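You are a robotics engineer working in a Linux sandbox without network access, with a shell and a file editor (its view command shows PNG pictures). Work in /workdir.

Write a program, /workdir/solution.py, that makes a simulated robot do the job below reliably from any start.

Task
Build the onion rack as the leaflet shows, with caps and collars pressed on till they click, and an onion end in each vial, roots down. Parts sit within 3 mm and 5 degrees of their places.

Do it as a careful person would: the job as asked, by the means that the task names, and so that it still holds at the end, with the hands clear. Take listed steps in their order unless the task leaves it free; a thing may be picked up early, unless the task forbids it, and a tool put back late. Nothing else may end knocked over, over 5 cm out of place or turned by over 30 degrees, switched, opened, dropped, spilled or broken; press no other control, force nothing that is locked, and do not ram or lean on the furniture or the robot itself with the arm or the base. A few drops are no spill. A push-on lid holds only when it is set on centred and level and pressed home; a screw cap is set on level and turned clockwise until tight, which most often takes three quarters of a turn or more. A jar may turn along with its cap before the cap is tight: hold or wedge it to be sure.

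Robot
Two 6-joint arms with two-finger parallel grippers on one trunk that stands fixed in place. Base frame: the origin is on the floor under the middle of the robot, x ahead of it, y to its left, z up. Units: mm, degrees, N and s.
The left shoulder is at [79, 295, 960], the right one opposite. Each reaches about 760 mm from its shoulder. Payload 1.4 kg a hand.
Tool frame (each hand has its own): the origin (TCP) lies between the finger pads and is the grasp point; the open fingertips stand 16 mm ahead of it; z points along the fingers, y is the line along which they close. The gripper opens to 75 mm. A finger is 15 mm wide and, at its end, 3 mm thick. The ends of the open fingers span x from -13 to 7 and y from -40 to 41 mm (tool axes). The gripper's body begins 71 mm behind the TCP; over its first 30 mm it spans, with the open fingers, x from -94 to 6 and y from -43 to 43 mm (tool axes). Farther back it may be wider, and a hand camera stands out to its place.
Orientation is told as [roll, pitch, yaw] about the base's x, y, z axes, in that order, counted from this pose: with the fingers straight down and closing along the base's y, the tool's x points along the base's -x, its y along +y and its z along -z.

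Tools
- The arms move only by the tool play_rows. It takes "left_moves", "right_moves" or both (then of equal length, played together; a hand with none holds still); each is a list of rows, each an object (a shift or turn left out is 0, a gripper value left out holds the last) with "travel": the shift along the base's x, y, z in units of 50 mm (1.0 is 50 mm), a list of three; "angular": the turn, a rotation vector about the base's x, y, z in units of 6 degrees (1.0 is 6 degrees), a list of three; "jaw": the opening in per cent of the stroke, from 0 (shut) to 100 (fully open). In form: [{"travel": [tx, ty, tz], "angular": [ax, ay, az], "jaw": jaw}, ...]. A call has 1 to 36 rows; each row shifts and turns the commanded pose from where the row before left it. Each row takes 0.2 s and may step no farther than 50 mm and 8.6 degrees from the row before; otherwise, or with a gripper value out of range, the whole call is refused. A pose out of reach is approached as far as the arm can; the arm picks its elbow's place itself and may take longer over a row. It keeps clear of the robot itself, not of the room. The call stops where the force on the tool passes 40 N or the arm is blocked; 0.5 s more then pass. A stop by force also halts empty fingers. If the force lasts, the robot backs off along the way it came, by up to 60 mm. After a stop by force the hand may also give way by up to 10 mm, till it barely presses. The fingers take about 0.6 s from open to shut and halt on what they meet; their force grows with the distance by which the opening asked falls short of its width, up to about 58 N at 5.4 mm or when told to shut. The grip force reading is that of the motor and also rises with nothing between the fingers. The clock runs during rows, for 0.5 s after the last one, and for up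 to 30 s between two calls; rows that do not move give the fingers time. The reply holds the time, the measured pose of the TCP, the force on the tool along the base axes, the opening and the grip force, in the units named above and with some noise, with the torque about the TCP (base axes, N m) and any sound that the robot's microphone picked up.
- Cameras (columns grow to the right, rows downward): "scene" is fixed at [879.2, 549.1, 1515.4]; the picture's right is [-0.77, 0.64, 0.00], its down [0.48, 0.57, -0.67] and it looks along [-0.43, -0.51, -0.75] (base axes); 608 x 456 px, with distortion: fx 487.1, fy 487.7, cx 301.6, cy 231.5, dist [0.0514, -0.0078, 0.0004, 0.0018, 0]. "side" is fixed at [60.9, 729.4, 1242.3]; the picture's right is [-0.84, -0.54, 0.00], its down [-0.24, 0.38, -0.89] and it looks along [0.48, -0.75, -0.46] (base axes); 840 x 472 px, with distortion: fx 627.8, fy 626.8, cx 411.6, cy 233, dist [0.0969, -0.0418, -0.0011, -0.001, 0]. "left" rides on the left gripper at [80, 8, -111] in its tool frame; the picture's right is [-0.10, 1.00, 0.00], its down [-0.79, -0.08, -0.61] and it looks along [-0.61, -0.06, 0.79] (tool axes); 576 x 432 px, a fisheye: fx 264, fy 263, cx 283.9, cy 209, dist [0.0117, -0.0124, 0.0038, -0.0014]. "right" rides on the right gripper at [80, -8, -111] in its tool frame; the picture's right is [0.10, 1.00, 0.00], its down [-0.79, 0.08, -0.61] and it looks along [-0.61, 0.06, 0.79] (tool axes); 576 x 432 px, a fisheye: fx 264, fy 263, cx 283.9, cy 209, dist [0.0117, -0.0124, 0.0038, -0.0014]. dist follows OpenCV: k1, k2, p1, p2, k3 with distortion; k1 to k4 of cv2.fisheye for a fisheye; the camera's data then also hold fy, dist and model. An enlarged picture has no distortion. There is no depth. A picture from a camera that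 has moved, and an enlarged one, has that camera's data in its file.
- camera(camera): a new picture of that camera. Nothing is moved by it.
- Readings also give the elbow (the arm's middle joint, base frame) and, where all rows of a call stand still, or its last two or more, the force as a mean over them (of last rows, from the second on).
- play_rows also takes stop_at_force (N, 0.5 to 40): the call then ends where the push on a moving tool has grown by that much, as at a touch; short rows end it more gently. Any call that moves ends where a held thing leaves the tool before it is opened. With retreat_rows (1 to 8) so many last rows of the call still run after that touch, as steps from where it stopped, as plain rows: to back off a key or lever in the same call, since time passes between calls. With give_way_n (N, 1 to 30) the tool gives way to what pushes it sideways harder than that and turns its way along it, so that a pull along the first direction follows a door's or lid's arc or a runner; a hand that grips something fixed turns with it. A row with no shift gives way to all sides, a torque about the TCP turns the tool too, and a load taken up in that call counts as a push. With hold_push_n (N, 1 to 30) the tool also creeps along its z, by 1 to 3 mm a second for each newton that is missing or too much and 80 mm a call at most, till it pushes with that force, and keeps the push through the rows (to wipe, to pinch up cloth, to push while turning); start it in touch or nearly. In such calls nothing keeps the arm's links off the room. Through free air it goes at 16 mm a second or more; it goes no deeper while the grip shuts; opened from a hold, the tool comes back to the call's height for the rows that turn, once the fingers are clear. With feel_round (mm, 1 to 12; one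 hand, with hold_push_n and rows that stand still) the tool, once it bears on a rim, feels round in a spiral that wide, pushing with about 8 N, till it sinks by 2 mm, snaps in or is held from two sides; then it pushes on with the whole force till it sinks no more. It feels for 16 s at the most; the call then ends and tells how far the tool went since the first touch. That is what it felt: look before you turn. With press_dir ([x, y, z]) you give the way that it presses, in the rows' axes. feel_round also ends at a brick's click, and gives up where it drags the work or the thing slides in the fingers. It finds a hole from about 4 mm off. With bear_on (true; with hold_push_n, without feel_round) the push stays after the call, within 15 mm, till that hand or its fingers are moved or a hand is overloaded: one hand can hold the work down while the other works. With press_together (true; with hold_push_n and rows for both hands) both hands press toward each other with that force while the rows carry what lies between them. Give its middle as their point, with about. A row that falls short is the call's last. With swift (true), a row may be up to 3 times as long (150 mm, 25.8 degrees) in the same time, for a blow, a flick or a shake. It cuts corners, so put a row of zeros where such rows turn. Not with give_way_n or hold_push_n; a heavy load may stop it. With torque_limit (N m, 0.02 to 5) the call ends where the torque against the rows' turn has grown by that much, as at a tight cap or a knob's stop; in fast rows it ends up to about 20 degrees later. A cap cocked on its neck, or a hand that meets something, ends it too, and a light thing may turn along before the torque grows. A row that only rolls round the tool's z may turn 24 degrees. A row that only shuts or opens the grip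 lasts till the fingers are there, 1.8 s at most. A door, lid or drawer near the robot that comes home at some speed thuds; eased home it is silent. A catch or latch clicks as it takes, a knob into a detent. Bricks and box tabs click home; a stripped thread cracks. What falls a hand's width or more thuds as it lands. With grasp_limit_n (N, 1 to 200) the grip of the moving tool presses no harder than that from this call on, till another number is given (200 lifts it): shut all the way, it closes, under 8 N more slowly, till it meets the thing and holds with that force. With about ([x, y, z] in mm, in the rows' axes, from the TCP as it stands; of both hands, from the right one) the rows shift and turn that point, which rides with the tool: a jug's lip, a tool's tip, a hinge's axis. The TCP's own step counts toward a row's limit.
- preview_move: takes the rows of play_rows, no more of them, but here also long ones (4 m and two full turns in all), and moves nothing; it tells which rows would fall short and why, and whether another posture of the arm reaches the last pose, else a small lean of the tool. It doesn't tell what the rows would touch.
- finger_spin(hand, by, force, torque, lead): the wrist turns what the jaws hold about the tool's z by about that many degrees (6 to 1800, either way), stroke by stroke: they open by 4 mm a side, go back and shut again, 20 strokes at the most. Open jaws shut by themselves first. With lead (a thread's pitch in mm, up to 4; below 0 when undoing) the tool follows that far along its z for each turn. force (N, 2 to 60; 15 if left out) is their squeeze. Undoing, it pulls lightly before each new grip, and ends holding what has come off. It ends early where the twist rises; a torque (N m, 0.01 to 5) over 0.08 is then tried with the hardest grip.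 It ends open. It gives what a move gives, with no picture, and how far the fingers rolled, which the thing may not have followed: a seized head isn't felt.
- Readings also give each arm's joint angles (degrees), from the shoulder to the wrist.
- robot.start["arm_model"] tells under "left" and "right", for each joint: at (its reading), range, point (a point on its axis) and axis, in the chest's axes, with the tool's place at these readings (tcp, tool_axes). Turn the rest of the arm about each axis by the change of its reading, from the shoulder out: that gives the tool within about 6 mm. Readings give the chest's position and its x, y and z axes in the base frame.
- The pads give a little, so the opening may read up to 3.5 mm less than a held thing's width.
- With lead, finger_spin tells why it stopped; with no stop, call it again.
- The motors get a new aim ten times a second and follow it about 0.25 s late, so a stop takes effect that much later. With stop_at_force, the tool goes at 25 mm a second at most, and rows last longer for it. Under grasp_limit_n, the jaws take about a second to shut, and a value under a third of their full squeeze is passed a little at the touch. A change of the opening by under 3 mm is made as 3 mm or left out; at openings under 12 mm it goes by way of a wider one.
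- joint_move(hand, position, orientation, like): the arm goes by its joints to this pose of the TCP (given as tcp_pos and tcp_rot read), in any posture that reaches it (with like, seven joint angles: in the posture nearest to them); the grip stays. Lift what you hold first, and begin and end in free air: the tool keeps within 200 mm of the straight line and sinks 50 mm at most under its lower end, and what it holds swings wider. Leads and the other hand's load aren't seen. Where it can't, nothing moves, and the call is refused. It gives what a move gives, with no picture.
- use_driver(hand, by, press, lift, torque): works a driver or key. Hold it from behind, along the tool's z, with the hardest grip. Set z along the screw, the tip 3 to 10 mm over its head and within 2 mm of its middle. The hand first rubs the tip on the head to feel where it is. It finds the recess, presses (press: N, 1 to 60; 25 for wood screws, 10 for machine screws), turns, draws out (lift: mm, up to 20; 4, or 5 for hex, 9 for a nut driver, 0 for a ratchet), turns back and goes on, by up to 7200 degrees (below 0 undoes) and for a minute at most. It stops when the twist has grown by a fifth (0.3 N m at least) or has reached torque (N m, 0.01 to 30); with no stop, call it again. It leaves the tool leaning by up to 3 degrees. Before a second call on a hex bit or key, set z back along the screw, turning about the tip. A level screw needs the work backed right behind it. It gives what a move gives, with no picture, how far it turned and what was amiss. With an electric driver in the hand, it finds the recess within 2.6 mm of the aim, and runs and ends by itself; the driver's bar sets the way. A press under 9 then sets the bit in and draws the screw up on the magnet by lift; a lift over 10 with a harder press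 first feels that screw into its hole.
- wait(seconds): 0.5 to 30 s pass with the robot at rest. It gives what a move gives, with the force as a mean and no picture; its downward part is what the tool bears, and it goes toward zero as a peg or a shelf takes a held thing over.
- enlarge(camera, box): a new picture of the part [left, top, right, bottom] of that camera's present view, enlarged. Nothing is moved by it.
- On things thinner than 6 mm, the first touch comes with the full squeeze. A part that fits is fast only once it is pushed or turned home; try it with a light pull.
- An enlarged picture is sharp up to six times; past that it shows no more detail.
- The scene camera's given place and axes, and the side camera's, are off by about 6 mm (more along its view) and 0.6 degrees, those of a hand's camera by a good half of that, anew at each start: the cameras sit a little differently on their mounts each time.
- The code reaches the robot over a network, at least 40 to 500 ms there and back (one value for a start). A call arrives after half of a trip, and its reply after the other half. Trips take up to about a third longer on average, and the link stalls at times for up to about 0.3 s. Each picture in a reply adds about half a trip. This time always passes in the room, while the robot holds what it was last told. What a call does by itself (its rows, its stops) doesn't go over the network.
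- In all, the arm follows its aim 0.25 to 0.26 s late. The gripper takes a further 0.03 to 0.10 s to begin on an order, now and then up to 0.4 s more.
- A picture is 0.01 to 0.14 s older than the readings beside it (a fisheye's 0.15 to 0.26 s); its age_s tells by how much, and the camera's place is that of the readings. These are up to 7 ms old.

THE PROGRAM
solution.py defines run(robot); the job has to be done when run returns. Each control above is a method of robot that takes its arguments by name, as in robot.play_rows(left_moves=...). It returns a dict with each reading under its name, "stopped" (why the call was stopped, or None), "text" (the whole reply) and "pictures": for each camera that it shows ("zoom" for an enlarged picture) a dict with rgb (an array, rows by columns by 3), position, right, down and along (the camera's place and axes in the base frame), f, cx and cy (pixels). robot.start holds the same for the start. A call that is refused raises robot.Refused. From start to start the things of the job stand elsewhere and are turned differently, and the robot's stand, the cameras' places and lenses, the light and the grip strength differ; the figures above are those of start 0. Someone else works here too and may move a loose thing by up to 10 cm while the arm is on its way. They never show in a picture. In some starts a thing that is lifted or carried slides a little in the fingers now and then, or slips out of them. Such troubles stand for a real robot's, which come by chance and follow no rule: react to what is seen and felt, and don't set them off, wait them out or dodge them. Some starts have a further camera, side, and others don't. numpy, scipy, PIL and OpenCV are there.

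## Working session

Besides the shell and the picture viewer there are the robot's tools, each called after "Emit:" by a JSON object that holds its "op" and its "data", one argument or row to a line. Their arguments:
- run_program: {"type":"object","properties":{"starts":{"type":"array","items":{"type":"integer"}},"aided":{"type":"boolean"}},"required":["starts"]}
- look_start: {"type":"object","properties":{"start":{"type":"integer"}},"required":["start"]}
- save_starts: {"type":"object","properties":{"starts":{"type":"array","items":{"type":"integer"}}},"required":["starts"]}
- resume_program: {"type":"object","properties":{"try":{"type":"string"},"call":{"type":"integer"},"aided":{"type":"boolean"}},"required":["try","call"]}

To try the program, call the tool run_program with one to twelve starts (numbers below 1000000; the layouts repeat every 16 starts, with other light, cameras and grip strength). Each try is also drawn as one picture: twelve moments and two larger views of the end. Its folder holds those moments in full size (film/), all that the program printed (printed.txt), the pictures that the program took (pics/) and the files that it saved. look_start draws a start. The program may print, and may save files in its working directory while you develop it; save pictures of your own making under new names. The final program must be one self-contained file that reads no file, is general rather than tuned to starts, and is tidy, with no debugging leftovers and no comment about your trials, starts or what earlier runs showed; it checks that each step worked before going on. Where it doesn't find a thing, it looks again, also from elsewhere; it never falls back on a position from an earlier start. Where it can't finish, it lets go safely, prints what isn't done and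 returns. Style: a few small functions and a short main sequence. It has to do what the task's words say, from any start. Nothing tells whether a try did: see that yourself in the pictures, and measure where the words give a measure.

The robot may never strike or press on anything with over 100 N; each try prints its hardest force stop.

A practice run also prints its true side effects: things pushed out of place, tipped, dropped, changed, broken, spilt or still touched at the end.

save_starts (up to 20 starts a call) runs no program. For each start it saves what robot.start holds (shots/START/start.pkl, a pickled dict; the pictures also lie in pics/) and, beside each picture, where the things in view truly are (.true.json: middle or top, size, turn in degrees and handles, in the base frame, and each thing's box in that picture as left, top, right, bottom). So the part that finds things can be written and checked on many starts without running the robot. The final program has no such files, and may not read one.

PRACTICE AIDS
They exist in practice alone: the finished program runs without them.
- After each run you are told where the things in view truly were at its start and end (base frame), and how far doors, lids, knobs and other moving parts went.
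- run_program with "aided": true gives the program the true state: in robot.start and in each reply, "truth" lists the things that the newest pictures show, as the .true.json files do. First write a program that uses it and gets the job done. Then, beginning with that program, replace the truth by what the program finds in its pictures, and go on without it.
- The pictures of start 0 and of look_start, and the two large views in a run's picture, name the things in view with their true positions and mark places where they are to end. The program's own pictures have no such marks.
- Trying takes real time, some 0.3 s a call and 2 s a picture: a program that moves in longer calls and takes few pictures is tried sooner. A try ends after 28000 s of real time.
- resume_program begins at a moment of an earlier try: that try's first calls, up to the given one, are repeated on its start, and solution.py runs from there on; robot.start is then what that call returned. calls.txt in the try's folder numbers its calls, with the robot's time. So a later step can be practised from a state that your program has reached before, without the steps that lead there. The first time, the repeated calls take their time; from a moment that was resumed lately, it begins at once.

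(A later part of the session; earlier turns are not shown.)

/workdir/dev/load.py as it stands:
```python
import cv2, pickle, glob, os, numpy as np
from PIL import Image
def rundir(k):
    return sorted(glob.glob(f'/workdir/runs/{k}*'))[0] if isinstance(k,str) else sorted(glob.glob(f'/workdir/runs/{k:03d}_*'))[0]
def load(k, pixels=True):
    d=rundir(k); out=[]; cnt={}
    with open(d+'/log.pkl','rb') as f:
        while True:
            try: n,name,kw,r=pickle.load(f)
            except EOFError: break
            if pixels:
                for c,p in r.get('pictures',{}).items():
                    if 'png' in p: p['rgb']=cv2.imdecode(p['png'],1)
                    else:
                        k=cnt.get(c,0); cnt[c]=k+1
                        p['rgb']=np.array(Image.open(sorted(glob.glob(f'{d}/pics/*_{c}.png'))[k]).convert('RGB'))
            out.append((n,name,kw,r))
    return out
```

Emit:
{"op": "run_program", "data": {
  "starts": [305,306,307,308,309,310,311,312,313,314,315,320]
}}

```text
start 305: the program ran to its end; ended at 1198 s after 519 calls; force stops 0; side effects: none; picture: runs/044_start305/film.png
truly, at the start (base frame, mm): slate base middle [424.0, -92.0, 754.0], turned -92.0 degrees; square post middle [339.0, 47.0, 780.0], turned 41.0 degrees; square post middle [731.0, 237.0, 780.0], turned -31.0 degrees; vial rail middle [573.0, -65.0, 758.0], turned -83.0 degrees; growing vial middle [282.0, 286.0, 784.0], turned 29.0 degrees; green onion end middle [451.0, -314.0, 759.0], turned -70.0 degrees; growing vial middle [375.0, 159.0, 784.0], turned -76.0 degrees; green onion end middle [465.0, -352.0, 759.0], turned -70.0 degrees; growing vial middle [310.0, 207.0, 784.0], turned -111.0 degrees; green onion end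 middle [479.0, -390.0, 759.0], turned -70.0 degrees; growing vial middle [465.0, 192.0, 784.0], turned -117.0 degrees; green onion end middle [492.0, -427.0, 759.0], turned -70.0 degrees; post cap middle [500.0, 96.0, 749.0], turned 82.0 degrees; post cap middle [592.0, 151.0, 749.0], turned -53.0 degrees; vial collar middle [476.0, -536.0, 749.0], turned 23.0 degrees; vial collar middle [603.0, -313.0, 749.0], turned -73.0 degrees
truly, at the end (base frame, mm): slate base middle [424.0, -92.0, 754.0], turned -92.0 degrees; square post middle [420.0, -225.0, 794.0], turned -2.0 degrees; square post middle [429.0, 39.0, 794.0], turned -2.0 degrees; vial rail middle [424.0, -93.0, 818.0], turned -92.0 degrees; growing vial middle [421.0, -177.0, 798.0], turned 11.0 degrees; green onion end middle [428.0, -10.0, 826.0], turned -95.0 degrees; growing vial middle [426.0, -65.0, 798.0], turned -98.0 degrees; green onion end middle [424.0, -67.0, 826.0], turned -93.0 degrees; growing vial middle [423.0, -121.0, 798.0], turned -169.0 degrees; green onion end middle [426.0, -122.0, 827.0], turned -1.0 degrees; growing vial middle [427.0, -9.0, 798.0], turned -147.0 degrees; green onion end middle [421.0, -176.0, 826.0], turned -11.0 degrees; post cap middle [429.0, 39.0, 833.0], turned 60.0 degrees; post cap middle [420.0, -225.0, 833.0], turned -104.0 degrees; vial collar middle [423.0, -121.0, 845.0], turned 138.0 degrees; vial collar middle [426.0, -65.0, 845.0], turned -37.0 degrees
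Looking again: the collar is not where it was seen.
Looking again: the right arm was stopped on its way.
The rack is built.

start 306: the program ran to its end; ended at 1991 s after 892 calls; force stops 0; side effects: none; picture: runs/044_start306/film.png
truly, at the start (base frame, mm): slate base middle [457.0, -144.0, 754.0], turned 85.0 degrees; square post middle [415.0, 171.0, 780.0], turned -16.0 degrees; square post middle [657.0, 204.0, 780.0], turned 155.0 degrees; vial rail middle [574.0, -146.0, 758.0], turned -96.0 degrees; growing vial middle [377.0, 249.0, 784.0], turned 163.0 degrees; green onion end middle [553.0, -363.0, 759.0], turned -75.0 degrees; growing vial middle [486.0, 166.0, 784.0], turned -72.0 degrees; green onion end middle [564.0, -402.0, 759.0], turned -75.0 degrees; growing vial middle [525.0, 241.0, 784.0], turned -104.0 degrees; green onion end middle [574.0, -441.0, 759.0], turned -75.0 degrees; growing vial middle [399.0, 74.0, 784.0], turned -79.0 degrees; green onion end middle [584.0, -479.0, 759.0], turned -75.0 degrees; post cap middle [660.0, 130.0, 749.0], turned 124.0 degrees; post cap middle [556.0, 64.0, 749.0], turned -47.0 degrees; vial collar middle [335.0, -198.0, 749.0], turned -135.0 degrees; vial collar middle [307.0, -380.0, 749.0], turned 105.0 degrees
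truly, at the end (base frame, mm): slate base middle [457.0, -144.0, 754.0], turned 85.0 degrees; square post middle [469.0, -12.0, 794.0], turned -5.0 degrees; square post middle [444.0, -275.0, 794.0], turned 85.0 degrees; vial rail middle [456.0, -143.0, 818.0], turned -95.0 degrees; growing vial middle [449.0, -228.0, 798.0], turned 141.0 degrees; green onion end middle [465.0, -59.0, 827.0], turned -113.0 degrees; growing vial middle [459.0, -116.0, 798.0], turned -100.0 degrees; green onion end middle [457.0, -116.0, 826.0], turned -99.0 degrees; growing vial middle [465.0, -61.0, 798.0], turned -146.0 degrees; green onion end middle [524.0, -176.0, 746.0], turned 12.0 degrees; growing vial middle [454.0, -172.0, 798.0], turned -117.0 degrees; green onion end middle [450.0, -230.0, 827.0], turned -153.0 degrees; post cap middle [444.0, -275.0, 833.0], turned 69.0 degrees; post cap middle [469.0, -12.0, 833.0], turned -62.0 degrees; vial collar middle [465.0, -61.0, 845.0], turned -122.0 degrees; vial collar middle [449.0, -228.0, 845.0], turned 123.0 degrees
Looking again: the onion is not to be seen in its place.
Looking again: no loose onion is to be seen.
Looking again: no loose onion is to be seen.
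Looking again: no loose onion is to be seen.
Looking again: no hand can take the next onion to its place.
Looking again: no hand can take the next onion to its place.
Looking again: no hand can take the next onion to its place.
Looking again: no hand can take the next onion to its place.
Looking again: no hand can take the next onion to its place.
Looking again: no hand can take the next onion to its place.
Looking again: no hand can take the next onion to its place.
Looking again: no hand can take the next onion to its place.
Looking again: no hand can take the next onion to its place.
Looking again: no hand can take the next onion to its place.
Not done, because not every onion could be put in. Still to be put in: 1 x onion.

start 307: the program ran to its end; ended at 1261 s after 597 calls; force stops 0; side effects: none; picture: runs/044_start307/film.png
truly, at the start (base frame, mm): slate base middle [483.0, -128.0, 754.0], turned -92.0 degrees; square post middle [401.0, -80.0, 780.0], turned 170.0 degrees; square post middle [651.0, 217.0, 780.0], turned 99.0 degrees; vial rail middle [611.0, -86.0, 758.0], turned 94.0 degrees; growing vial middle [351.0, 276.0, 784.0], turned -133.0 degrees; green onion end middle [588.0, -384.0, 759.0], turned -92.0 degrees; growing vial middle [355.0, 55.0, 784.0], turned -64.0 degrees; green onion end middle [587.0, -424.0, 759.0], turned -92.0 degrees; growing vial middle [390.0, 163.0, 784.0], turned 159.0 degrees; green onion end middle [586.0, -464.0, 759.0], turned -92.0 degrees; growing vial middle [452.0, 159.0, 784.0], turned 176.0 degrees; green onion end middle [585.0, -504.0, 759.0], turned -92.0 degrees; post cap middle [523.0, 117.0, 749.0], turned 87.0 degrees; post cap middle [707.0, 155.0, 749.0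], turned 95.0 degrees; vial collar middle [473.0, -534.0, 749.0], turned -103.0 degrees; vial collar middle [461.0, -407.0, 749.0], turned -41.0 degrees
truly, at the end (base frame, mm): slate base middle [483.0, -128.0, 754.0], turned -92.0 degrees; square post middle [479.0, -259.0, 794.0], turned 178.0 degrees; square post middle [488.0, 5.0, 794.0], turned 88.0 degrees; vial rail middle [483.0, -128.0, 818.0], turned 88.0 degrees; growing vial middle [480.0, -212.0, 798.0], turned 167.0 degrees; green onion end middle [482.0, -158.0, 826.0], turned -148.0 degrees; growing vial middle [483.0, -156.0, 798.0], turned -102.0 degrees; green onion end middle [484.0, -100.0, 826.0], turned -150.0 degrees; growing vial middle [485.0, -100.0, 798.0], turned 135.0 degrees; green onion end middle [486.0, -44.0, 826.0], turned -126.0 degrees; growing vial middle [486.0, -44.0, 798.0], turned 153.0 degrees; green onion end middle [482.0, -213.0, 826.0], turned -127.0 degrees; post cap middle [488.0, 5.0, 833.0], turned 95.0 degrees; post cap middle [479.0, -259.0, 833.0], turned 53.0 degrees; vial collar middle [485.0, -100.0, 845.0], turned -54.0 degrees; vial collar middle [480.0, -212.0, 845.0], turned -15.0 degrees
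Looking again: the collar is not where it was seen.
The rack is built.

start 308: the program ran to its end; ended at 883 s after 461 calls; force stops 0; side effects: none; picture: runs/044_start308/film.png
truly, at the start (base frame, mm): slate base middle [420.0, -120.0, 754.0], turned -88.0 degrees; square post middle [480.0, 180.0, 780.0], turned -178.0 degrees; square post middle [465.0, 245.0, 780.0], turned 133.0 degrees; vial rail middle [567.0, -195.0, 758.0], turned -80.0 degrees; growing vial middle [281.0, 253.0, 784.0], turned -83.0 degrees; green onion end middle [498.0, -406.0, 759.0], turned -82.0 degrees; growing vial middle [327.0, 195.0, 784.0], turned -31.0 degrees; green onion end middle [503.0, -446.0, 759.0], turned -82.0 degrees; growing vial middle [400.0, 200.0, 784.0], turned -60.0 degrees; green onion end middle [509.0, -485.0, 759.0], turned -82.0 degrees; growing vial middle [531.0, 29.0, 784.0], turned -163.0 degrees; green onion end middle [514.0, -525.0, 759.0], turned -82.0 degrees; post cap middle [501.0, 113.0, 749.0], turned 58.0 degrees; post cap middle [569.0, 177.0, 749.0], turned -16.0 degrees; vial collar middle [305.0, -256.0, 749.0], turned 63.0 degrees; vial collar middle [293.0, -347.0, 749.0], turned 12.0 degrees
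truly, at the end (base frame, mm): slate base middle [420.0, -120.0, 754.0], turned -88.0 degrees; square post middle [416.0, 12.0, 794.0], turned 92.0 degrees; square post middle [425.0, -252.0, 794.0], turned 92.0 degrees; vial rail middle [420.0, -120.0, 818.0], turned -88.0 degrees; growing vial middle [423.0, -204.0, 798.0], turned -111.0 degrees; green onion end middle [415.0, -34.0, 827.0], turned -95.0 degrees; growing vial middle [421.0, -148.0, 798.0], turned -66.0 degrees; green onion end middle [419.0, -92.0, 826.0], turned -118.0 degrees; growing vial middle [420.0, -92.0, 798.0], turned -91.0 degrees; green onion end middle [420.0, -148.0, 826.0], turned -91.0 degrees; growing vial middle [417.0, -36.0, 798.0], turned 178.0 degrees; green onion end middle [421.0, -204.0, 826.0], turned -93.0 degrees; post cap middle [425.0, -252.0, 833.0], turned 40.0 degrees; post cap middle [416.0, 12.0, 833.0], turned -45.0 degrees; vial collar middle [417.0, -36.0, 845.0], turned 87.0 degrees; vial collar middle [423.0, -204.0, 845.0], turned 23.0 degrees
The rack is built.

start 309: the program ran to its end; ended at 1123 s after 528 calls; force stops 0; side effects: none; picture: runs/044_start309/film.png
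truly, at the start (base frame, mm): slate base middle [553.0, -54.0, 754.0], turned -96.0 degrees; square post middle [365.0, 12.0, 780.0], turned -158.0 degrees; square post middle [401.0, 169.0, 780.0], turned -149.0 degrees; vial rail middle [669.0, -17.0, 758.0], turned -86.0 degrees; growing vial middle [433.0, 358.0, 784.0], turned -54.0 degrees; green onion end middle [588.0, -258.0, 759.0], turned -90.0 degrees; growing vial middle [457.0, 268.0, 784.0], turned -100.0 degrees; green onion end middle [588.0, -298.0, 759.0], turned -90.0 degrees; growing vial middle [530.0, 283.0, 784.0], turned -86.0 degrees; green onion end middle [588.0, -338.0, 759.0], turned -90.0 degrees; growing vial middle [624.0, 253.0, 784.0], turned 49.0 degrees; green onion end middle [588.0, -378.0, 759.0], turned -90.0 degrees; post cap middle [550.0, 173.0, 749.0], turned -147.0 degrees; post cap middle [616.0, 178.0, 749.0], turned -44.0 degrees; vial collar middle [443.0, -175.0, 749.0], turned -137.0 degrees; vial collar middle [629.0, -486.0, 749.0], turned -112.0 degrees
truly, at the end (base frame, mm): slate base middle [553.0, -54.0, 754.0], turned -96.0 degrees; square post middle [539.0, -186.0, 794.0], turned 174.0 degrees; square post middle [567.0, 76.0, 794.0], turned -96.0 degrees; vial rail middle [553.0, -55.0, 818.0], turned -96.0 degrees; growing vial middle [544.0, -138.0, 798.0], turned -74.0 degrees; green onion end middle [544.0, -138.0, 826.0], turned -85.0 degrees; growing vial middle [550.0, -83.0, 798.0], turned -129.0 degrees; green onion end middle [562.0, 29.0, 826.0], turned -63.0 degrees; growing vial middle [563.0, 29.0, 798.0], turned -122.0 degrees; green onion end middle [556.0, -27.0, 826.0], turned -90.0 degrees; growing vial middle [556.0, -27.0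, 798.0], turned 20.0 degrees; green onion end middle [551.0, -83.0, 826.0], turned -82.0 degrees; post cap middle [567.0, 76.0, 833.0], turned -162.0 degrees; post cap middle [539.0, -186.0, 833.0], turned -79.0 degrees; vial collar middle [556.0, -27.0, 845.0], turned -114.0 degrees; vial collar middle [563.0, 29.0, 845.0], turned -7.0 degrees
The rack is built.

start 310: the program ran to its end; ended at 1090 s after 551 calls; force stops 0; side effects: none; picture: runs/044_start310/film.png
truly, at the start (base frame, mm): slate base middle [451.0, -42.0, 754.0], turned -83.0 degrees; square post middle [529.0, 159.0, 780.0], turned 46.0 degrees; square post middle [345.0, 71.0, 780.0], turned -121.0 degrees; vial rail middle [577.0, -87.0, 758.0], turned -96.0 degrees; growing vial middle [278.0, 288.0, 784.0], turned -142.0 degrees; green onion end middle [497.0, -314.0, 759.0], turned -83.0 degrees; growing vial middle [325.0, 212.0, 784.0], turned -78.0 degrees; green onion end middle [502.0, -354.0, 759.0], turned -83.0 degrees; growing vial middle [456.0, 304.0, 784.0], turned -88.0 degrees; green onion end middle [506.0, -393.0, 759.0], turned -83.0 degrees; growing vial middle [303.0, 133.0, 784.0], turned -45.0 degrees; green onion end middle [511.0, -433.0, 759.0], turned -83.0 degrees; post cap middle [453.0, 228.0, 749.0], turned -61.0 degrees; post cap middle [543.0, 226.0, 749.0], turned -143.0 degrees; vial collar middle [403.0, -246.0, 749.0], turned 5.0 degrees; vial collar middle [348.0, -58.0, 749.0], turned 44.0 degrees
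truly, at the end (base frame, mm): slate base middle [451.0, -42.0, 754.0], turned -83.0 degrees; square post middle [434.0, 88.0, 794.0], turned 97.0 degrees; square post middle [469.0, -173.0, 794.0], turned -173.0 degrees; vial rail middle [451.0, -43.0, 818.0], turned -83.0 degrees; growing vial middle [462.0, -126.0, 798.0], turned -177.0 degrees; green onion end middle [440.0, 41.0, 826.0], turned -87.0 degrees; growing vial middle [448.0, -15.0, 798.0], turned -93.0 degrees; green onion end middle [448.0, -14.0, 826.0], turned -96.0 degrees; growing vial middle [441.0, 41.0, 798.0], turned -123.0 degrees; green onion end middle [455.0, -70.0, 826.0], turned -104.0 degrees; growing vial middle [455.0, -70.0, 798.0], turned -81.0 degrees; green onion end middle [461.0, -125.0, 826.0], turned -130.0 degrees; post cap middle [469.0, -173.0, 833.0], turned -102.0 degrees; post cap middle [434.0, 88.0, 833.0], turned -156.0 degrees; vial collar middle [455.0, -70.0, 845.0], turned 71.0 degrees; vial collar middle [462.0, -126.0, 845.0], turned 19.0 degrees
Looking again: the collar is not where it was seen.
The rack is built.

start 311: the program ran to its end; ended at 1271 s after 571 calls; force stops 0; side effects: none; picture: runs/044_start311/film.png
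truly, at the start (base frame, mm): slate base middle [459.0, 18.0, 754.0], turned -100.0 degrees; square post middle [303.0, 427.0, 780.0], turned 152.0 degrees; square post middle [408.0, 214.0, 780.0], turned -46.0 degrees; vial rail middle [589.0, 1.0, 758.0], turned -83.0 degrees; growing vial middle [350.0, 266.0, 784.0], turned -59.0 degrees; green onion end middle [538.0, -209.0, 759.0], turned -90.0 degrees; growing vial middle [427.0, 294.0, 784.0], turned -64.0 degrees; green onion end middle [538.0, -249.0, 759.0], turned -90.0 degrees; growing vial middle [489.0, 414.0, 784.0], turned -113.0 degrees; green onion end middle [538.0, -289.0, 759.0], turned -90.0 degrees; growing vial middle [636.0, 208.0, 784.0], turned 46.0 degrees; green onion end middle [538.0, -329.0, 759.0], turned -90.0 degrees; post cap middle [554.0, 214.0, 749.0], turned 92.0 degrees; post cap middle [705.0, 283.0, 749.0], turned 160.0 degrees; vial collar middle [387.0, -403.0, 749.0], turned -17.0 degrees; vial collar middle [366.0, -263.0, 749.0], turned -101.0 degrees
truly, at the end (base frame, mm): slate base middle [459.0, 18.0, 754.0], turned -100.0 degrees; square post middle [436.0, -112.0, 794.0], turned 170.0 degrees; square post middle [481.0, 148.0, 794.0], turned -10.0 degrees; vial rail middle [458.0, 17.0, 818.0], turned -100.0 degrees; growing vial middle [463.0, 45.0, 798.0], turned -62.0 degrees; green onion end middle [442.0, -65.0, 827.0], turned -115.0 degrees; growing vial middle [472.0, 101.0, 798.0], turned -99.0 degrees; green onion end middle [465.0, 45.0, 826.0], turned -120.0 degrees; growing vial middle [454.0, -10.0, 798.0], turned -178.0 degrees; green onion end middle [453.0, -10.0, 827.0], turned -124.0 degrees; growing vial middle [444.0, -64.0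, 798.0], turned 7.0 degrees; green onion end middle [471.0, 101.0, 826.0], turned -104.0 degrees; post cap middle [481.0, 148.0, 833.0], turned 72.0 degrees; post cap middle [436.0, -112.0, 833.0], turned 111.0 degrees; vial collar middle [444.0, -65.0, 845.0], turned 35.0 degrees; vial collar middle [454.0, -10.0, 845.0], turned -65.0 degrees
Looking again: the fingers do not get down round the onion.
Looking again: the fingers do not get down round the onion.
The rack is built.

start 312: the program ran to its end; ended at 1266 s after 541 calls; force stops 0; side effects: none; picture: runs/044_start312/film.png
truly, at the start (base frame, mm): slate base middle [515.0, -61.0, 754.0], turned -89.0 degrees; square post middle [428.0, 24.0, 780.0], turned -13.0 degrees; square post middle [401.0, 107.0, 780.0], turned -15.0 degrees; vial rail middle [617.0, -98.0, 758.0], turned -91.0 degrees; growing vial middle [351.0, 302.0, 784.0], turned 76.0 degrees; green onion end middle [580.0, -302.0, 759.0], turned -90.0 degrees; growing vial middle [339.0, 146.0, 784.0], turned -111.0 degrees; green onion end middle [581.0, -342.0, 759.0], turned -90.0 degrees; growing vial middle [555.0, 261.0, 784.0], turned 97.0 degrees; green onion end middle [581.0, -382.0, 759.0], turned -90.0 degrees; growing vial middle [438.0, 207.0, 784.0], turned 148.0 degrees; green onion end middle [582.0, -422.0, 759.0], turned -90.0 degrees; post cap middle [531.0, 169.0, 749.0], turned -61.0 degrees; post cap middle [592.0, 107.0, 749.0], turned 100.0 degrees; vial collar middle [428.0, -108.0, 749.0], turned 73.0 degrees; vial collar middle [423.0, -204.0, 749.0], turned 104.0 degrees
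truly, at the end (base frame, mm): slate base middle [515.0, -61.0, 754.0], turned -89.0 degrees; square post middle [517.0, -193.0, 794.0], turned -89.0 degrees; square post middle [513.0, 71.0, 794.0], turned 1.0 degrees; vial rail middle [515.0, -62.0, 818.0], turned -89.0 degrees; growing vial middle [516.0, -146.0, 798.0], turned 35.0 degrees; green onion end middle [515.0, 24.0, 826.0], turned -66.0 degrees; growing vial middle [516.0, -89.0, 798.0], turned -138.0 degrees; green onion end middle [514.0, -34.0, 826.0], turned -84.0 degrees; growing vial middle [514.0, 23.0, 798.0], turned 62.0 degrees; green onion end middle [517.0, -146.0, 826.0], turned -143.0 degrees; growing vial middle [515.0, -34.0, 798.0], turned 124.0 degrees; green onion end middle [515.0, -89.0, 826.0], turned -122.0 degrees; post cap middle [513.0, 71.0, 833.0], turned -89.0 degrees; post cap middle [517.0, -193.0, 833.0], turned 102.0 degrees; vial collar middle [514.0, 23.0, 845.0], turned 104.0 degrees; vial collar middle [516.0, -146.0, 845.0], turned 112.0 degrees
The rack is built.

start 313: the program ran to its end; ended at 1013 s after 483 calls; force stops 0; side effects: none; picture: runs/044_start313/film.png
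truly, at the start (base frame, mm): slate base middle [410.0, 12.0, 754.0], turned -89.0 degrees; square post middle [782.0, 214.0, 780.0], turned 64.0 degrees; square post middle [545.0, 228.0, 780.0], turned -36.0 degrees; vial rail middle [565.0, 34.0, 758.0], turned -87.0 degrees; growing vial middle [287.0, 384.0, 784.0], turned -91.0 degrees; green onion end middle [459.0, -205.0, 759.0], turned -72.0 degrees; growing vial middle [301.0, 250.0, 784.0], turned 63.0 degrees; green onion end middle [472.0, -243.0, 759.0], turned -72.0 degrees; growing vial middle [437.0, 373.0, 784.0], turned -23.0 degrees; green onion end middle [484.0, -281.0, 759.0], turned -72.0 degrees; growing vial middle [415.0, 297.0, 784.0], turned -151.0 degrees; green onion end middle [497.0, -319.0, 759.0], turned -72.0 degrees; post cap middle [496.0, 178.0, 749.0], turned -68.0 degrees; post cap middle [638.0, 257.0, 749.0], turned -152.0 degrees; vial collar middle [528.0, -408.0, 749.0], turned 177.0 degrees; vial collar middle [312.0, 81.0, 749.0], turned -81.0 degrees
truly, at the end (base frame, mm): slate base middle [410.0, 12.0, 754.0], turned -89.0 degrees; square post middle [413.0, -120.0, 794.0], turned 1.0 degrees; square post middle [408.0, 144.0, 794.0], turned 1.0 degrees; vial rail middle [410.0, 11.0, 818.0], turned -89.0 degrees; growing vial middle [412.0, -72.0, 798.0], turned -170.0 degrees; green onion end middle [408.0, 96.0, 827.0], turned -48.0 degrees; growing vial middle [411.0, -16.0, 798.0], turned 13.0 degrees; green onion end middle [410.0, 39.0, 826.0], turned -72.0 degrees; growing vial middle [410.0, 39.0, 798.0], turned -74.0 degrees; green onion end middle [411.0, -18.0, 826.0], turned -105.0 degrees; growing vial middle [409.0, 96.0, 798.0], turned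 164.0 degrees; green onion end middle [412.0, -73.0, 826.0], turned -21.0 degrees; post cap middle [408.0, 144.0, 833.0], turned -77.0 degrees; post cap middle [413.0, -120.0, 833.0], turned 170.0 degrees; vial collar middle [412.0, -72.0, 845.0], turned -139.0 degrees; vial collar middle [411.0, -16.0, 845.0], turned -88.0 degrees
Looking again: the collar is not where it was seen.
The rack is built.

start 314: the program ran to its end; ended at 966 s after 484 calls; force stops 0; side effects: none; picture: runs/044_start314/film.png
truly, at the start (base frame, mm): slate base middle [451.0, -95.0, 754.0], turned -83.0 degrees; square post middle [292.0, 75.0, 780.0], turned 53.0 degrees; square post middle [559.0, 318.0, 780.0], turned -117.0 degrees; vial rail middle [567.0, -69.0, 758.0], turned -88.0 degrees; growing vial middle [306.0, 292.0, 784.0], turned -32.0 degrees; green onion end middle [433.0, -353.0, 759.0], turned -83.0 degrees; growing vial middle [348.0, 100.0, 784.0], turned -55.0 degrees; green onion end middle [438.0, -392.0, 759.0], turned -83.0 degrees; growing vial middle [519.0, 263.0, 784.0], turned 27.0 degrees; green onion end middle [444.0, -432.0, 759.0], turned -83.0 degrees; growing vial middle [429.0, 157.0, 784.0], turned -22.0 degrees; green onion end middle [449.0, -472.0, 759.0], turned -83.0 degrees; post cap middle [467.0, 104.0, 749.0], turned -8.0 degrees; post cap middle [597.0, 206.0, 749.0], turned 153.0 degrees; vial collar middle [319.0, -383.0, 749.0], turned -90.0 degrees; vial collar middle [272.0, -44.0, 749.0], turned -106.0 degrees
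truly, at the end (base frame, mm): slate base middle [451.0, -95.0, 754.0], turned -83.0 degrees; square post middle [468.0, -226.0, 794.0], turned 7.0 degrees; square post middle [435.0, 36.0, 794.0], turned -83.0 degrees; vial rail middle [451.0, -95.0, 818.0], turned -83.0 degrees; growing vial middle [462.0, -178.0, 798.0], turned -62.0 degrees; green onion end middle [442.0, -14.0, 827.0], turned -29.0 degrees; growing vial middle [455.0, -122.0, 798.0], turned -89.0 degrees; green onion end middle [449.0, -65.0, 826.0], turned -108.0 degrees; growing vial middle [448.0, -67.0, 798.0], turned -7.0 degrees; green onion end middle [455.0, -122.0, 826.0], turned -120.0 degrees; growing vial middle [442.0, -11.0, 798.0], turned -45.0 degrees; green onion end middle [461.0, -178.0, 827.0], turned -42.0 degrees; post cap middle [468.0, -226.0, 833.0], turned -100.0 degrees; post cap middle [435.0, 36.0, 833.0], turned 130.0 degrees; vial collar middle [462.0, -178.0, 845.0], turned -63.0 degrees; vial collar middle [442.0, -11.0, 845.0], turned -89.0 degrees
The rack is built.

start 315: the program ran to its end; ended at 887 s after 466 calls; force stops 0; side effects: none; picture: runs/044_start315/film.png
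truly, at the start (base frame, mm): slate base middle [396.0, 55.0, 754.0], turned 108.0 degrees; square post middle [552.0, 11.0, 780.0], turned 16.0 degrees; square post middle [610.0, 358.0, 780.0], turned 147.0 degrees; vial rail middle [617.0, -30.0, 758.0], turned -90.0 degrees; growing vial middle [328.0, 341.0, 784.0], turned 146.0 degrees; green onion end middle [477.0, -223.0, 759.0], turned -100.0 degrees; growing vial middle [406.0, 276.0, 784.0], turned -113.0 degrees; green onion end middle [470.0, -262.0, 759.0], turned -100.0 degrees; growing vial middle [483.0, 363.0, 784.0], turned -64.0 degrees; green onion end middle [464.0, -302.0, 759.0], turned -100.0 degrees; growing vial middle [530.0, 220.0, 784.0], turned -88.0 degrees; green onion end middle [457.0, -341.0, 759.0], turned -100.0 degrees; post cap middle [604.0, 251.0, 749.0], turned -119.0 degrees; post cap middle [537.0, 164.0, 749.0], turned 100.0 degrees; vial collar middle [340.0, -289.0, 749.0], turned -154.0 degrees; vial collar middle [431.0, -456.0, 749.0], turned 166.0 degrees
truly, at the end (base frame, mm): slate base middle [396.0, 55.0, 754.0], turned 108.0 degrees; square post middle [437.0, -71.0, 794.0], turned 18.0 degrees; square post middle [356.0, 180.0, 794.0], turned -162.0 degrees; vial rail middle [396.0, 54.0, 818.0], turned -72.0 degrees; growing vial middle [388.0, 81.0, 798.0], turned 102.0 degrees; green onion end middle [423.0, -26.0, 826.0], turned -118.0 degrees; growing vial middle [371.0, 135.0, 798.0], turned -152.0 degrees; green onion end middle [405.0, 25.0, 827.0], turned -103.0 degrees; growing vial middle [405.0, 28.0, 798.0], turned -117.0 degrees; green onion end middle [388.0, 82.0, 826.0], turned -76.0 degrees; growing vial middle [422.0, -25.0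, 798.0], turned -119.0 degrees; green onion end middle [372.0, 135.0, 826.0], turned -38.0 degrees; post cap middle [437.0, -71.0, 833.0], turned -161.0 degrees; post cap middle [356.0, 180.0, 833.0], turned 129.0 degrees; vial collar middle [371.0, 135.0, 845.0], turned -40.0 degrees; vial collar middle [388.0, 81.0, 845.0], turned -137.0 degrees
The rack is built.

start 320: the program ran to its end; ended at 868 s after 451 calls; force stops 0; side effects: none; picture: runs/044_start320/film.png
truly, at the start (base frame, mm): slate base middle [530.0, -42.0, 754.0], turned -85.0 degrees; square post middle [412.0, 254.0, 780.0], turned -178.0 degrees; square post middle [413.0, -72.0, 780.0], turned -63.0 degrees; vial rail middle [686.0, 40.0, 758.0], turned -96.0 degrees; growing vial middle [402.0, 308.0, 784.0], turned -152.0 degrees; green onion end middle [566.0, -311.0, 759.0], turned -66.0 degrees; growing vial middle [415.0, 102.0, 784.0], turned -112.0 degrees; green onion end middle [583.0, -347.0, 759.0], turned -66.0 degrees; growing vial middle [594.0, 347.0, 784.0], turned -93.0 degrees; green onion end middle [599.0, -383.0, 759.0], turned -66.0 degrees; growing vial middle [523.0, 196.0, 784.0], turned 36.0 degrees; green onion end middle [616.0, -420.0, 759.0], turned -66.0 degrees; post cap middle [508.0, 300.0, 749.0], turned -124.0 degrees; post cap middle [772.0, 238.0, 749.0], turned -21.0 degrees; vial collar middle [419.0, -3.0, 749.0], turned -123.0 degrees; vial collar middle [429.0, -215.0, 749.0], turned -176.0 degrees
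truly, at the end (base frame, mm): slate base middle [530.0, -42.0, 754.0], turned -85.0 degrees; square post middle [519.0, 89.0, 794.0], turned -85.0 degrees; square post middle [542.0, -174.0, 794.0], turned -85.0 degrees; vial rail middle [530.0, -43.0, 818.0], turned -85.0 degrees; growing vial middle [537.0, -126.0, 798.0], turned 113.0 degrees; green onion end middle [522.0, 41.0, 826.0], turned -56.0 degrees; growing vial middle [533.0, -71.0, 798.0], turned -137.0 degrees; green onion end middle [528.0, -14.0, 826.0], turned -81.0 degrees; growing vial middle [528.0, -15.0, 798.0], turned -139.0 degrees; green onion end middle [533.0, -70.0, 826.0], turned -101.0 degrees; growing vial middle [523.0, 41.0, 798.0], turned 11.0 degrees; green onion end middle [536.0, -125.0, 826.0], turned -90.0 degrees; post cap middle [519.0, 89.0, 833.0], turned -168.0 degrees; post cap middle [542.0, -174.0, 833.0], turned -57.0 degrees; vial collar middle [523.0, 41.0, 845.0], turned -108.0 degrees; vial collar middle [533.0, -71.0, 845.0], turned -152.0 degrees
The rack is built.
```

```bash
cd /workdir && ls runs/044_start306 && wc -l runs/044_start306/calls.txt && ls runs/044_start306/pics | wc -l && sed -n 1,5p runs/044_start306/calls.txt | cut -c1-200; cat dev/pp.py | head -40; cat dev/fits.py | head -50
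```

```text
calls.txt
film
film.png
pics
printed.txt
solution.py
892 runs/044_start306/calls.txt
668
1 2.3 s play_rows
2 4.3 s play_rows
3 4.5 s enlarge
4 4.7 s camera
5 8.6 s play_rows
"""pp.py RUN_startS lo hi [cols scale]: the program's pictures of those calls (clean runs)"""
from dbg import *
import glob
d='/workdir/runs/'+sys.argv[1]; lo,hi=int(sys.argv[2]),int(sys.argv[3])
calls=[l.split() for l in open(d+'/calls.txt')]; calls=[l for l in calls if l[3] in('camera','enlarge')]
P=sorted(glob.glob(d+'/pics/*.png')); P=P[len(P)-len(calls):]; ims=[]
for l,p in zip(calls,P):
    if lo<=int(l[0])<=hi:
        im=cv2.imread(p)[...,::-1].copy(); im=cv2.resize(im,(int(im.shape[1]*432/im.shape[0]),432)); cv2.putText(im,l[0],(4,24),0,.9,(255,0,255),2); ims.append(im)
mont(ims,'/tmp/m1.png',int(sys.argv[4]) if len(sys.argv)>4 else 4,float(sys.argv[5]) if len(sys.argv)>5 else .6)
"""fits.py run calls(comma list or a-b) [cols scale] [-b]: draws the fits (blue before, red after) in the pictures of those calls"""
from dbg import *
import pickle
from load import rundir
def records(key):
    with open(rundir(key)+'/log.pkl','rb') as f:
        while True:
            try: yield pickle.load(f)
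            except EOFError: return
def show(key,want):
    pics={}; ims={}; notes={}
    for n,name,kw,r in records(key):
        if name in('camera','enlarge') and n in want:
            pics[n]=p=list(r['pictures'].values())[0]; p['rgb']=cv2.imdecode(p['png'],1); ims[n]=p['rgb'].copy(); cv2.putText(ims[n],key[-2:]+':'+str(n),(4,20),0,.7,(255,0,255),2)
        if name=='note' and kw.get('what')=='align' and kw['pic'] in pics:
            N=notes.setdefault(kw['pic'],{}); k=kw['things'][0][0]
            if k not in N or kw['share']-.12>N[k]['share']: N[k]=kw
    for n,N in notes.items():
        for line,(k,kw) in enumerate(N.items()):
            v=View(pics[n]); v.pose=kw['pose']
            for piece in hand_pieces(kw['gap']): v.cover(carry(kw['tool'],piece))
            oth=[Thing(*t) for t in kw['others']]
            try:
                if '-b' in sys.argv: draw(v,[Thing(*t) for t in kw['things']],oth,(0,80,255),ims[n])
                draw(v,[Thing(k_,kw['move']@p,s) for k_,p,s in kw['things']],oth,(255,0,0) if line==0 else (255,255,0),ims[n])
            except Exception as e: print(e)
            cv2.putText(ims[n],'%s %.2f'%(k,kw['share']),(4,42+22*line),0,.7,(255,0,255),2)
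    return list(ims.values())
if __name__=='__main__':
    ims=[]; a=[]
    for x in sys.argv[1:]:
        if ':' in x:
            key,calls=x.split(':'); want=set()
            for c in calls.split(','):
                lo,_,hi=c.partition('-'); want|=set(range(int(lo),int(hi or lo)+1))
            ims+=show(key,want)
        elif x[0]!='-': a.append(x)
    mont(ims,'/tmp/m1.png',int(a[0]) if a else 4,float(a[1]) if len(a)>1 else .8)
```

View /workdir/runs/044_start306/film.png

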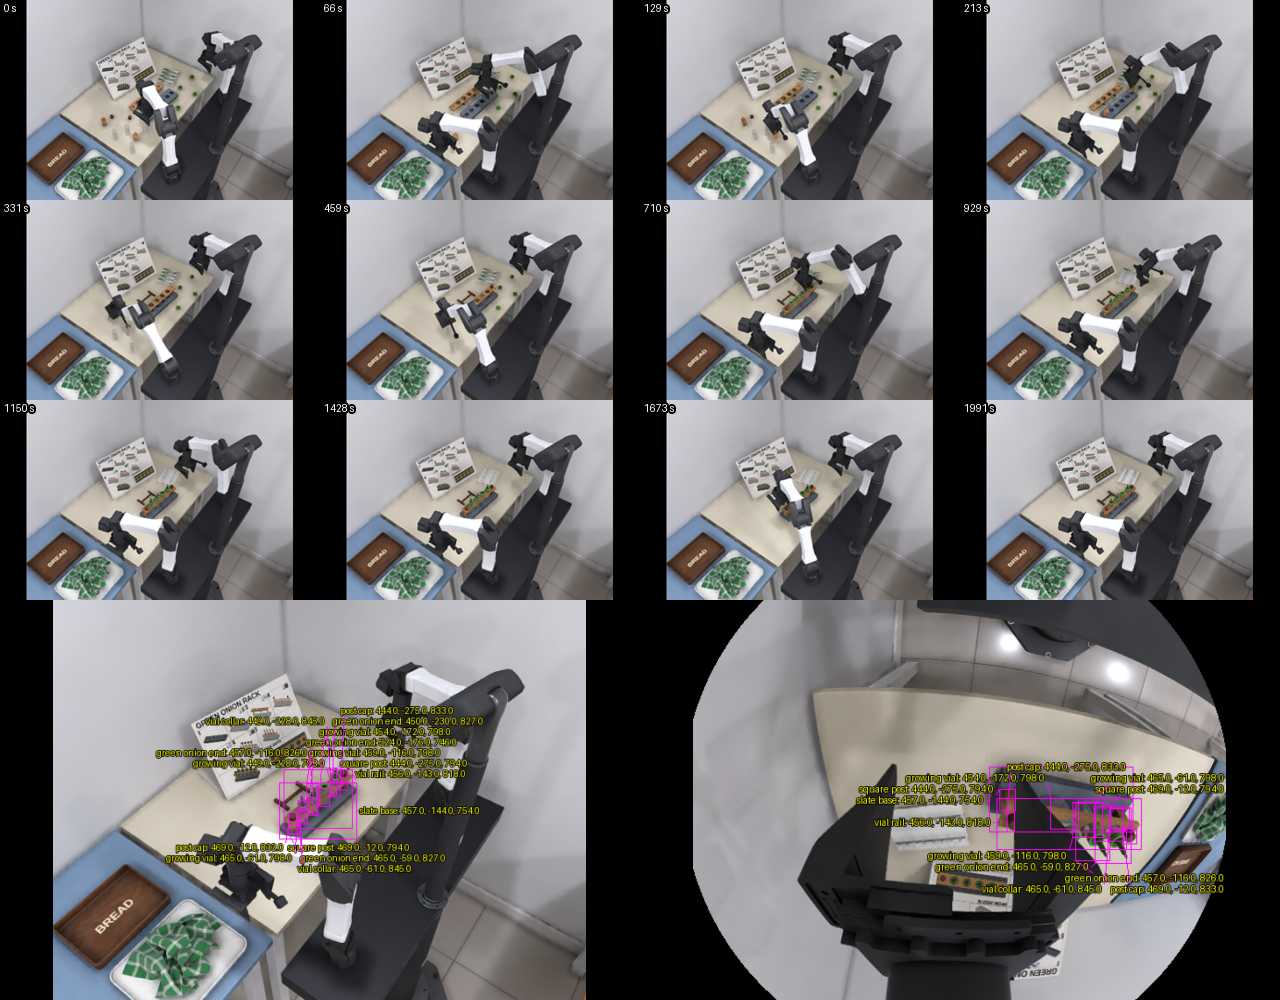

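```bash
cd /workdir/dev && export OMP_NUM_THREADS=1 OPENBLAS_NUM_THREADS=1 && awk '$2>820 && $2<1100 {printf "%s:%s:%s ", $1,$2,substr($4,1,1)}' ../runs/044_start306/calls.txt | fold -w 200; echo
```

```text
412:822.6:p 413:822.7:e 414:823.0:e 415:825.1:p 416:825.2:e 417:825.5:e 418:827.4:p 419:828.6:p 420:830.9:p 421:832.1:p 422:833.8:p 423:835.2:p 424:835.4:e 425:835.6:e 426:837.7:p 427:837.9:e 428:838.
2:e 429:840.0:p 430:841.3:p 431:843.5:p 432:845.1:p 433:846.8:p 434:848.4:p 435:848.5:e 436:848.8:e 437:850.9:p 438:851.0:e 439:851.2:e 440:853.1:p 441:854.3:p 442:856.5:p 443:857.8:p 444:859.7:p 445:
861.5:p 446:861.7:e 447:862.0:e 448:864.0:p 449:864.2:e 450:864.4:e 451:866.2:p 452:867.5:p 453:869.7:p 454:873.6:p 455:874.6:p 456:875.9:p 457:878.1:p 458:878.5:e 459:880.6:p 460:880.8:e 461:883.1:p 
462:889.5:p 463:893.6:p 464:893.7:c 465:898.3:p 466:898.5:c 467:901.0:p 468:901.1:c 469:904.5:p 470:904.6:c 471:908.1:p 472:912.2:p 473:912.3:c 474:916.3:p 475:916.4:c 476:919.0:p 477:919.1:c 478:922.
4:p 479:922.6:c 480:926.1:p 481:926.2:c 482:929.0:p 483:929.1:c 484:931.9:p 485:932.0:c 486:934.7:p 487:934.8:c 488:938.8:p 489:938.9:c 490:941.9:p 491:942.0:c 492:975.2:p 493:975.4:e 494:977.5:p 495:
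977.7:e 496:979.2:p 497:980.7:p 498:982.7:p 499:984.8:p 500:993.0:p 501:995.4:p 502:995.6:e 503:997.4:p 504:998.9:p 505:1000.5:p 506:1001.5:p 507:1003.2:p 508:1005.5:p 509:1013.3:p 510:1018.4:p 511:10
18.5:e 512:1020.5:p 513:1020.7:e 514:1022.5:p 515:1023.9:p 516:1026.0:p 517:1028.2:p 518:1036.3:p 519:1037.2:p 520:1037.4:e 521:1037.6:e 522:1039.8:p 523:1039.9:e 524:1040.1:e 525:1041.9:p 526:1043.1:
p 527:1045.5:p 528:1049.4:p 529:1050.4:p 530:1052.1:p 531:1054.3:p 532:1054.5:e 533:1059.1:p 534:1059.2:c 535:1063.8:p 536:1064.1:c 537:1066.6:p 538:1066.8:c 539:1070.1:p 540:1070.2:c 541:1074.0:p 542
:1078.0:p 543:1078.2:c 544:1082.0:p 545:1082.2:c 546:1084.7:p 547:1084.8:c 548:1088.2:p 549:1088.3:c 550:1091.0:p 551:1091.2:c 552:1093.9:p 553:1094.0:c 554:1096.8:p 555:1097.0:c 556:1099.7:p 557:1099
.8:c 
```

```bash
cd /workdir/dev && export OMP_NUM_THREADS=1 OPENBLAS_NUM_THREADS=1 && python3 pp.py 044_start306 413 460 5 0.7
```

```text
(no output)
```

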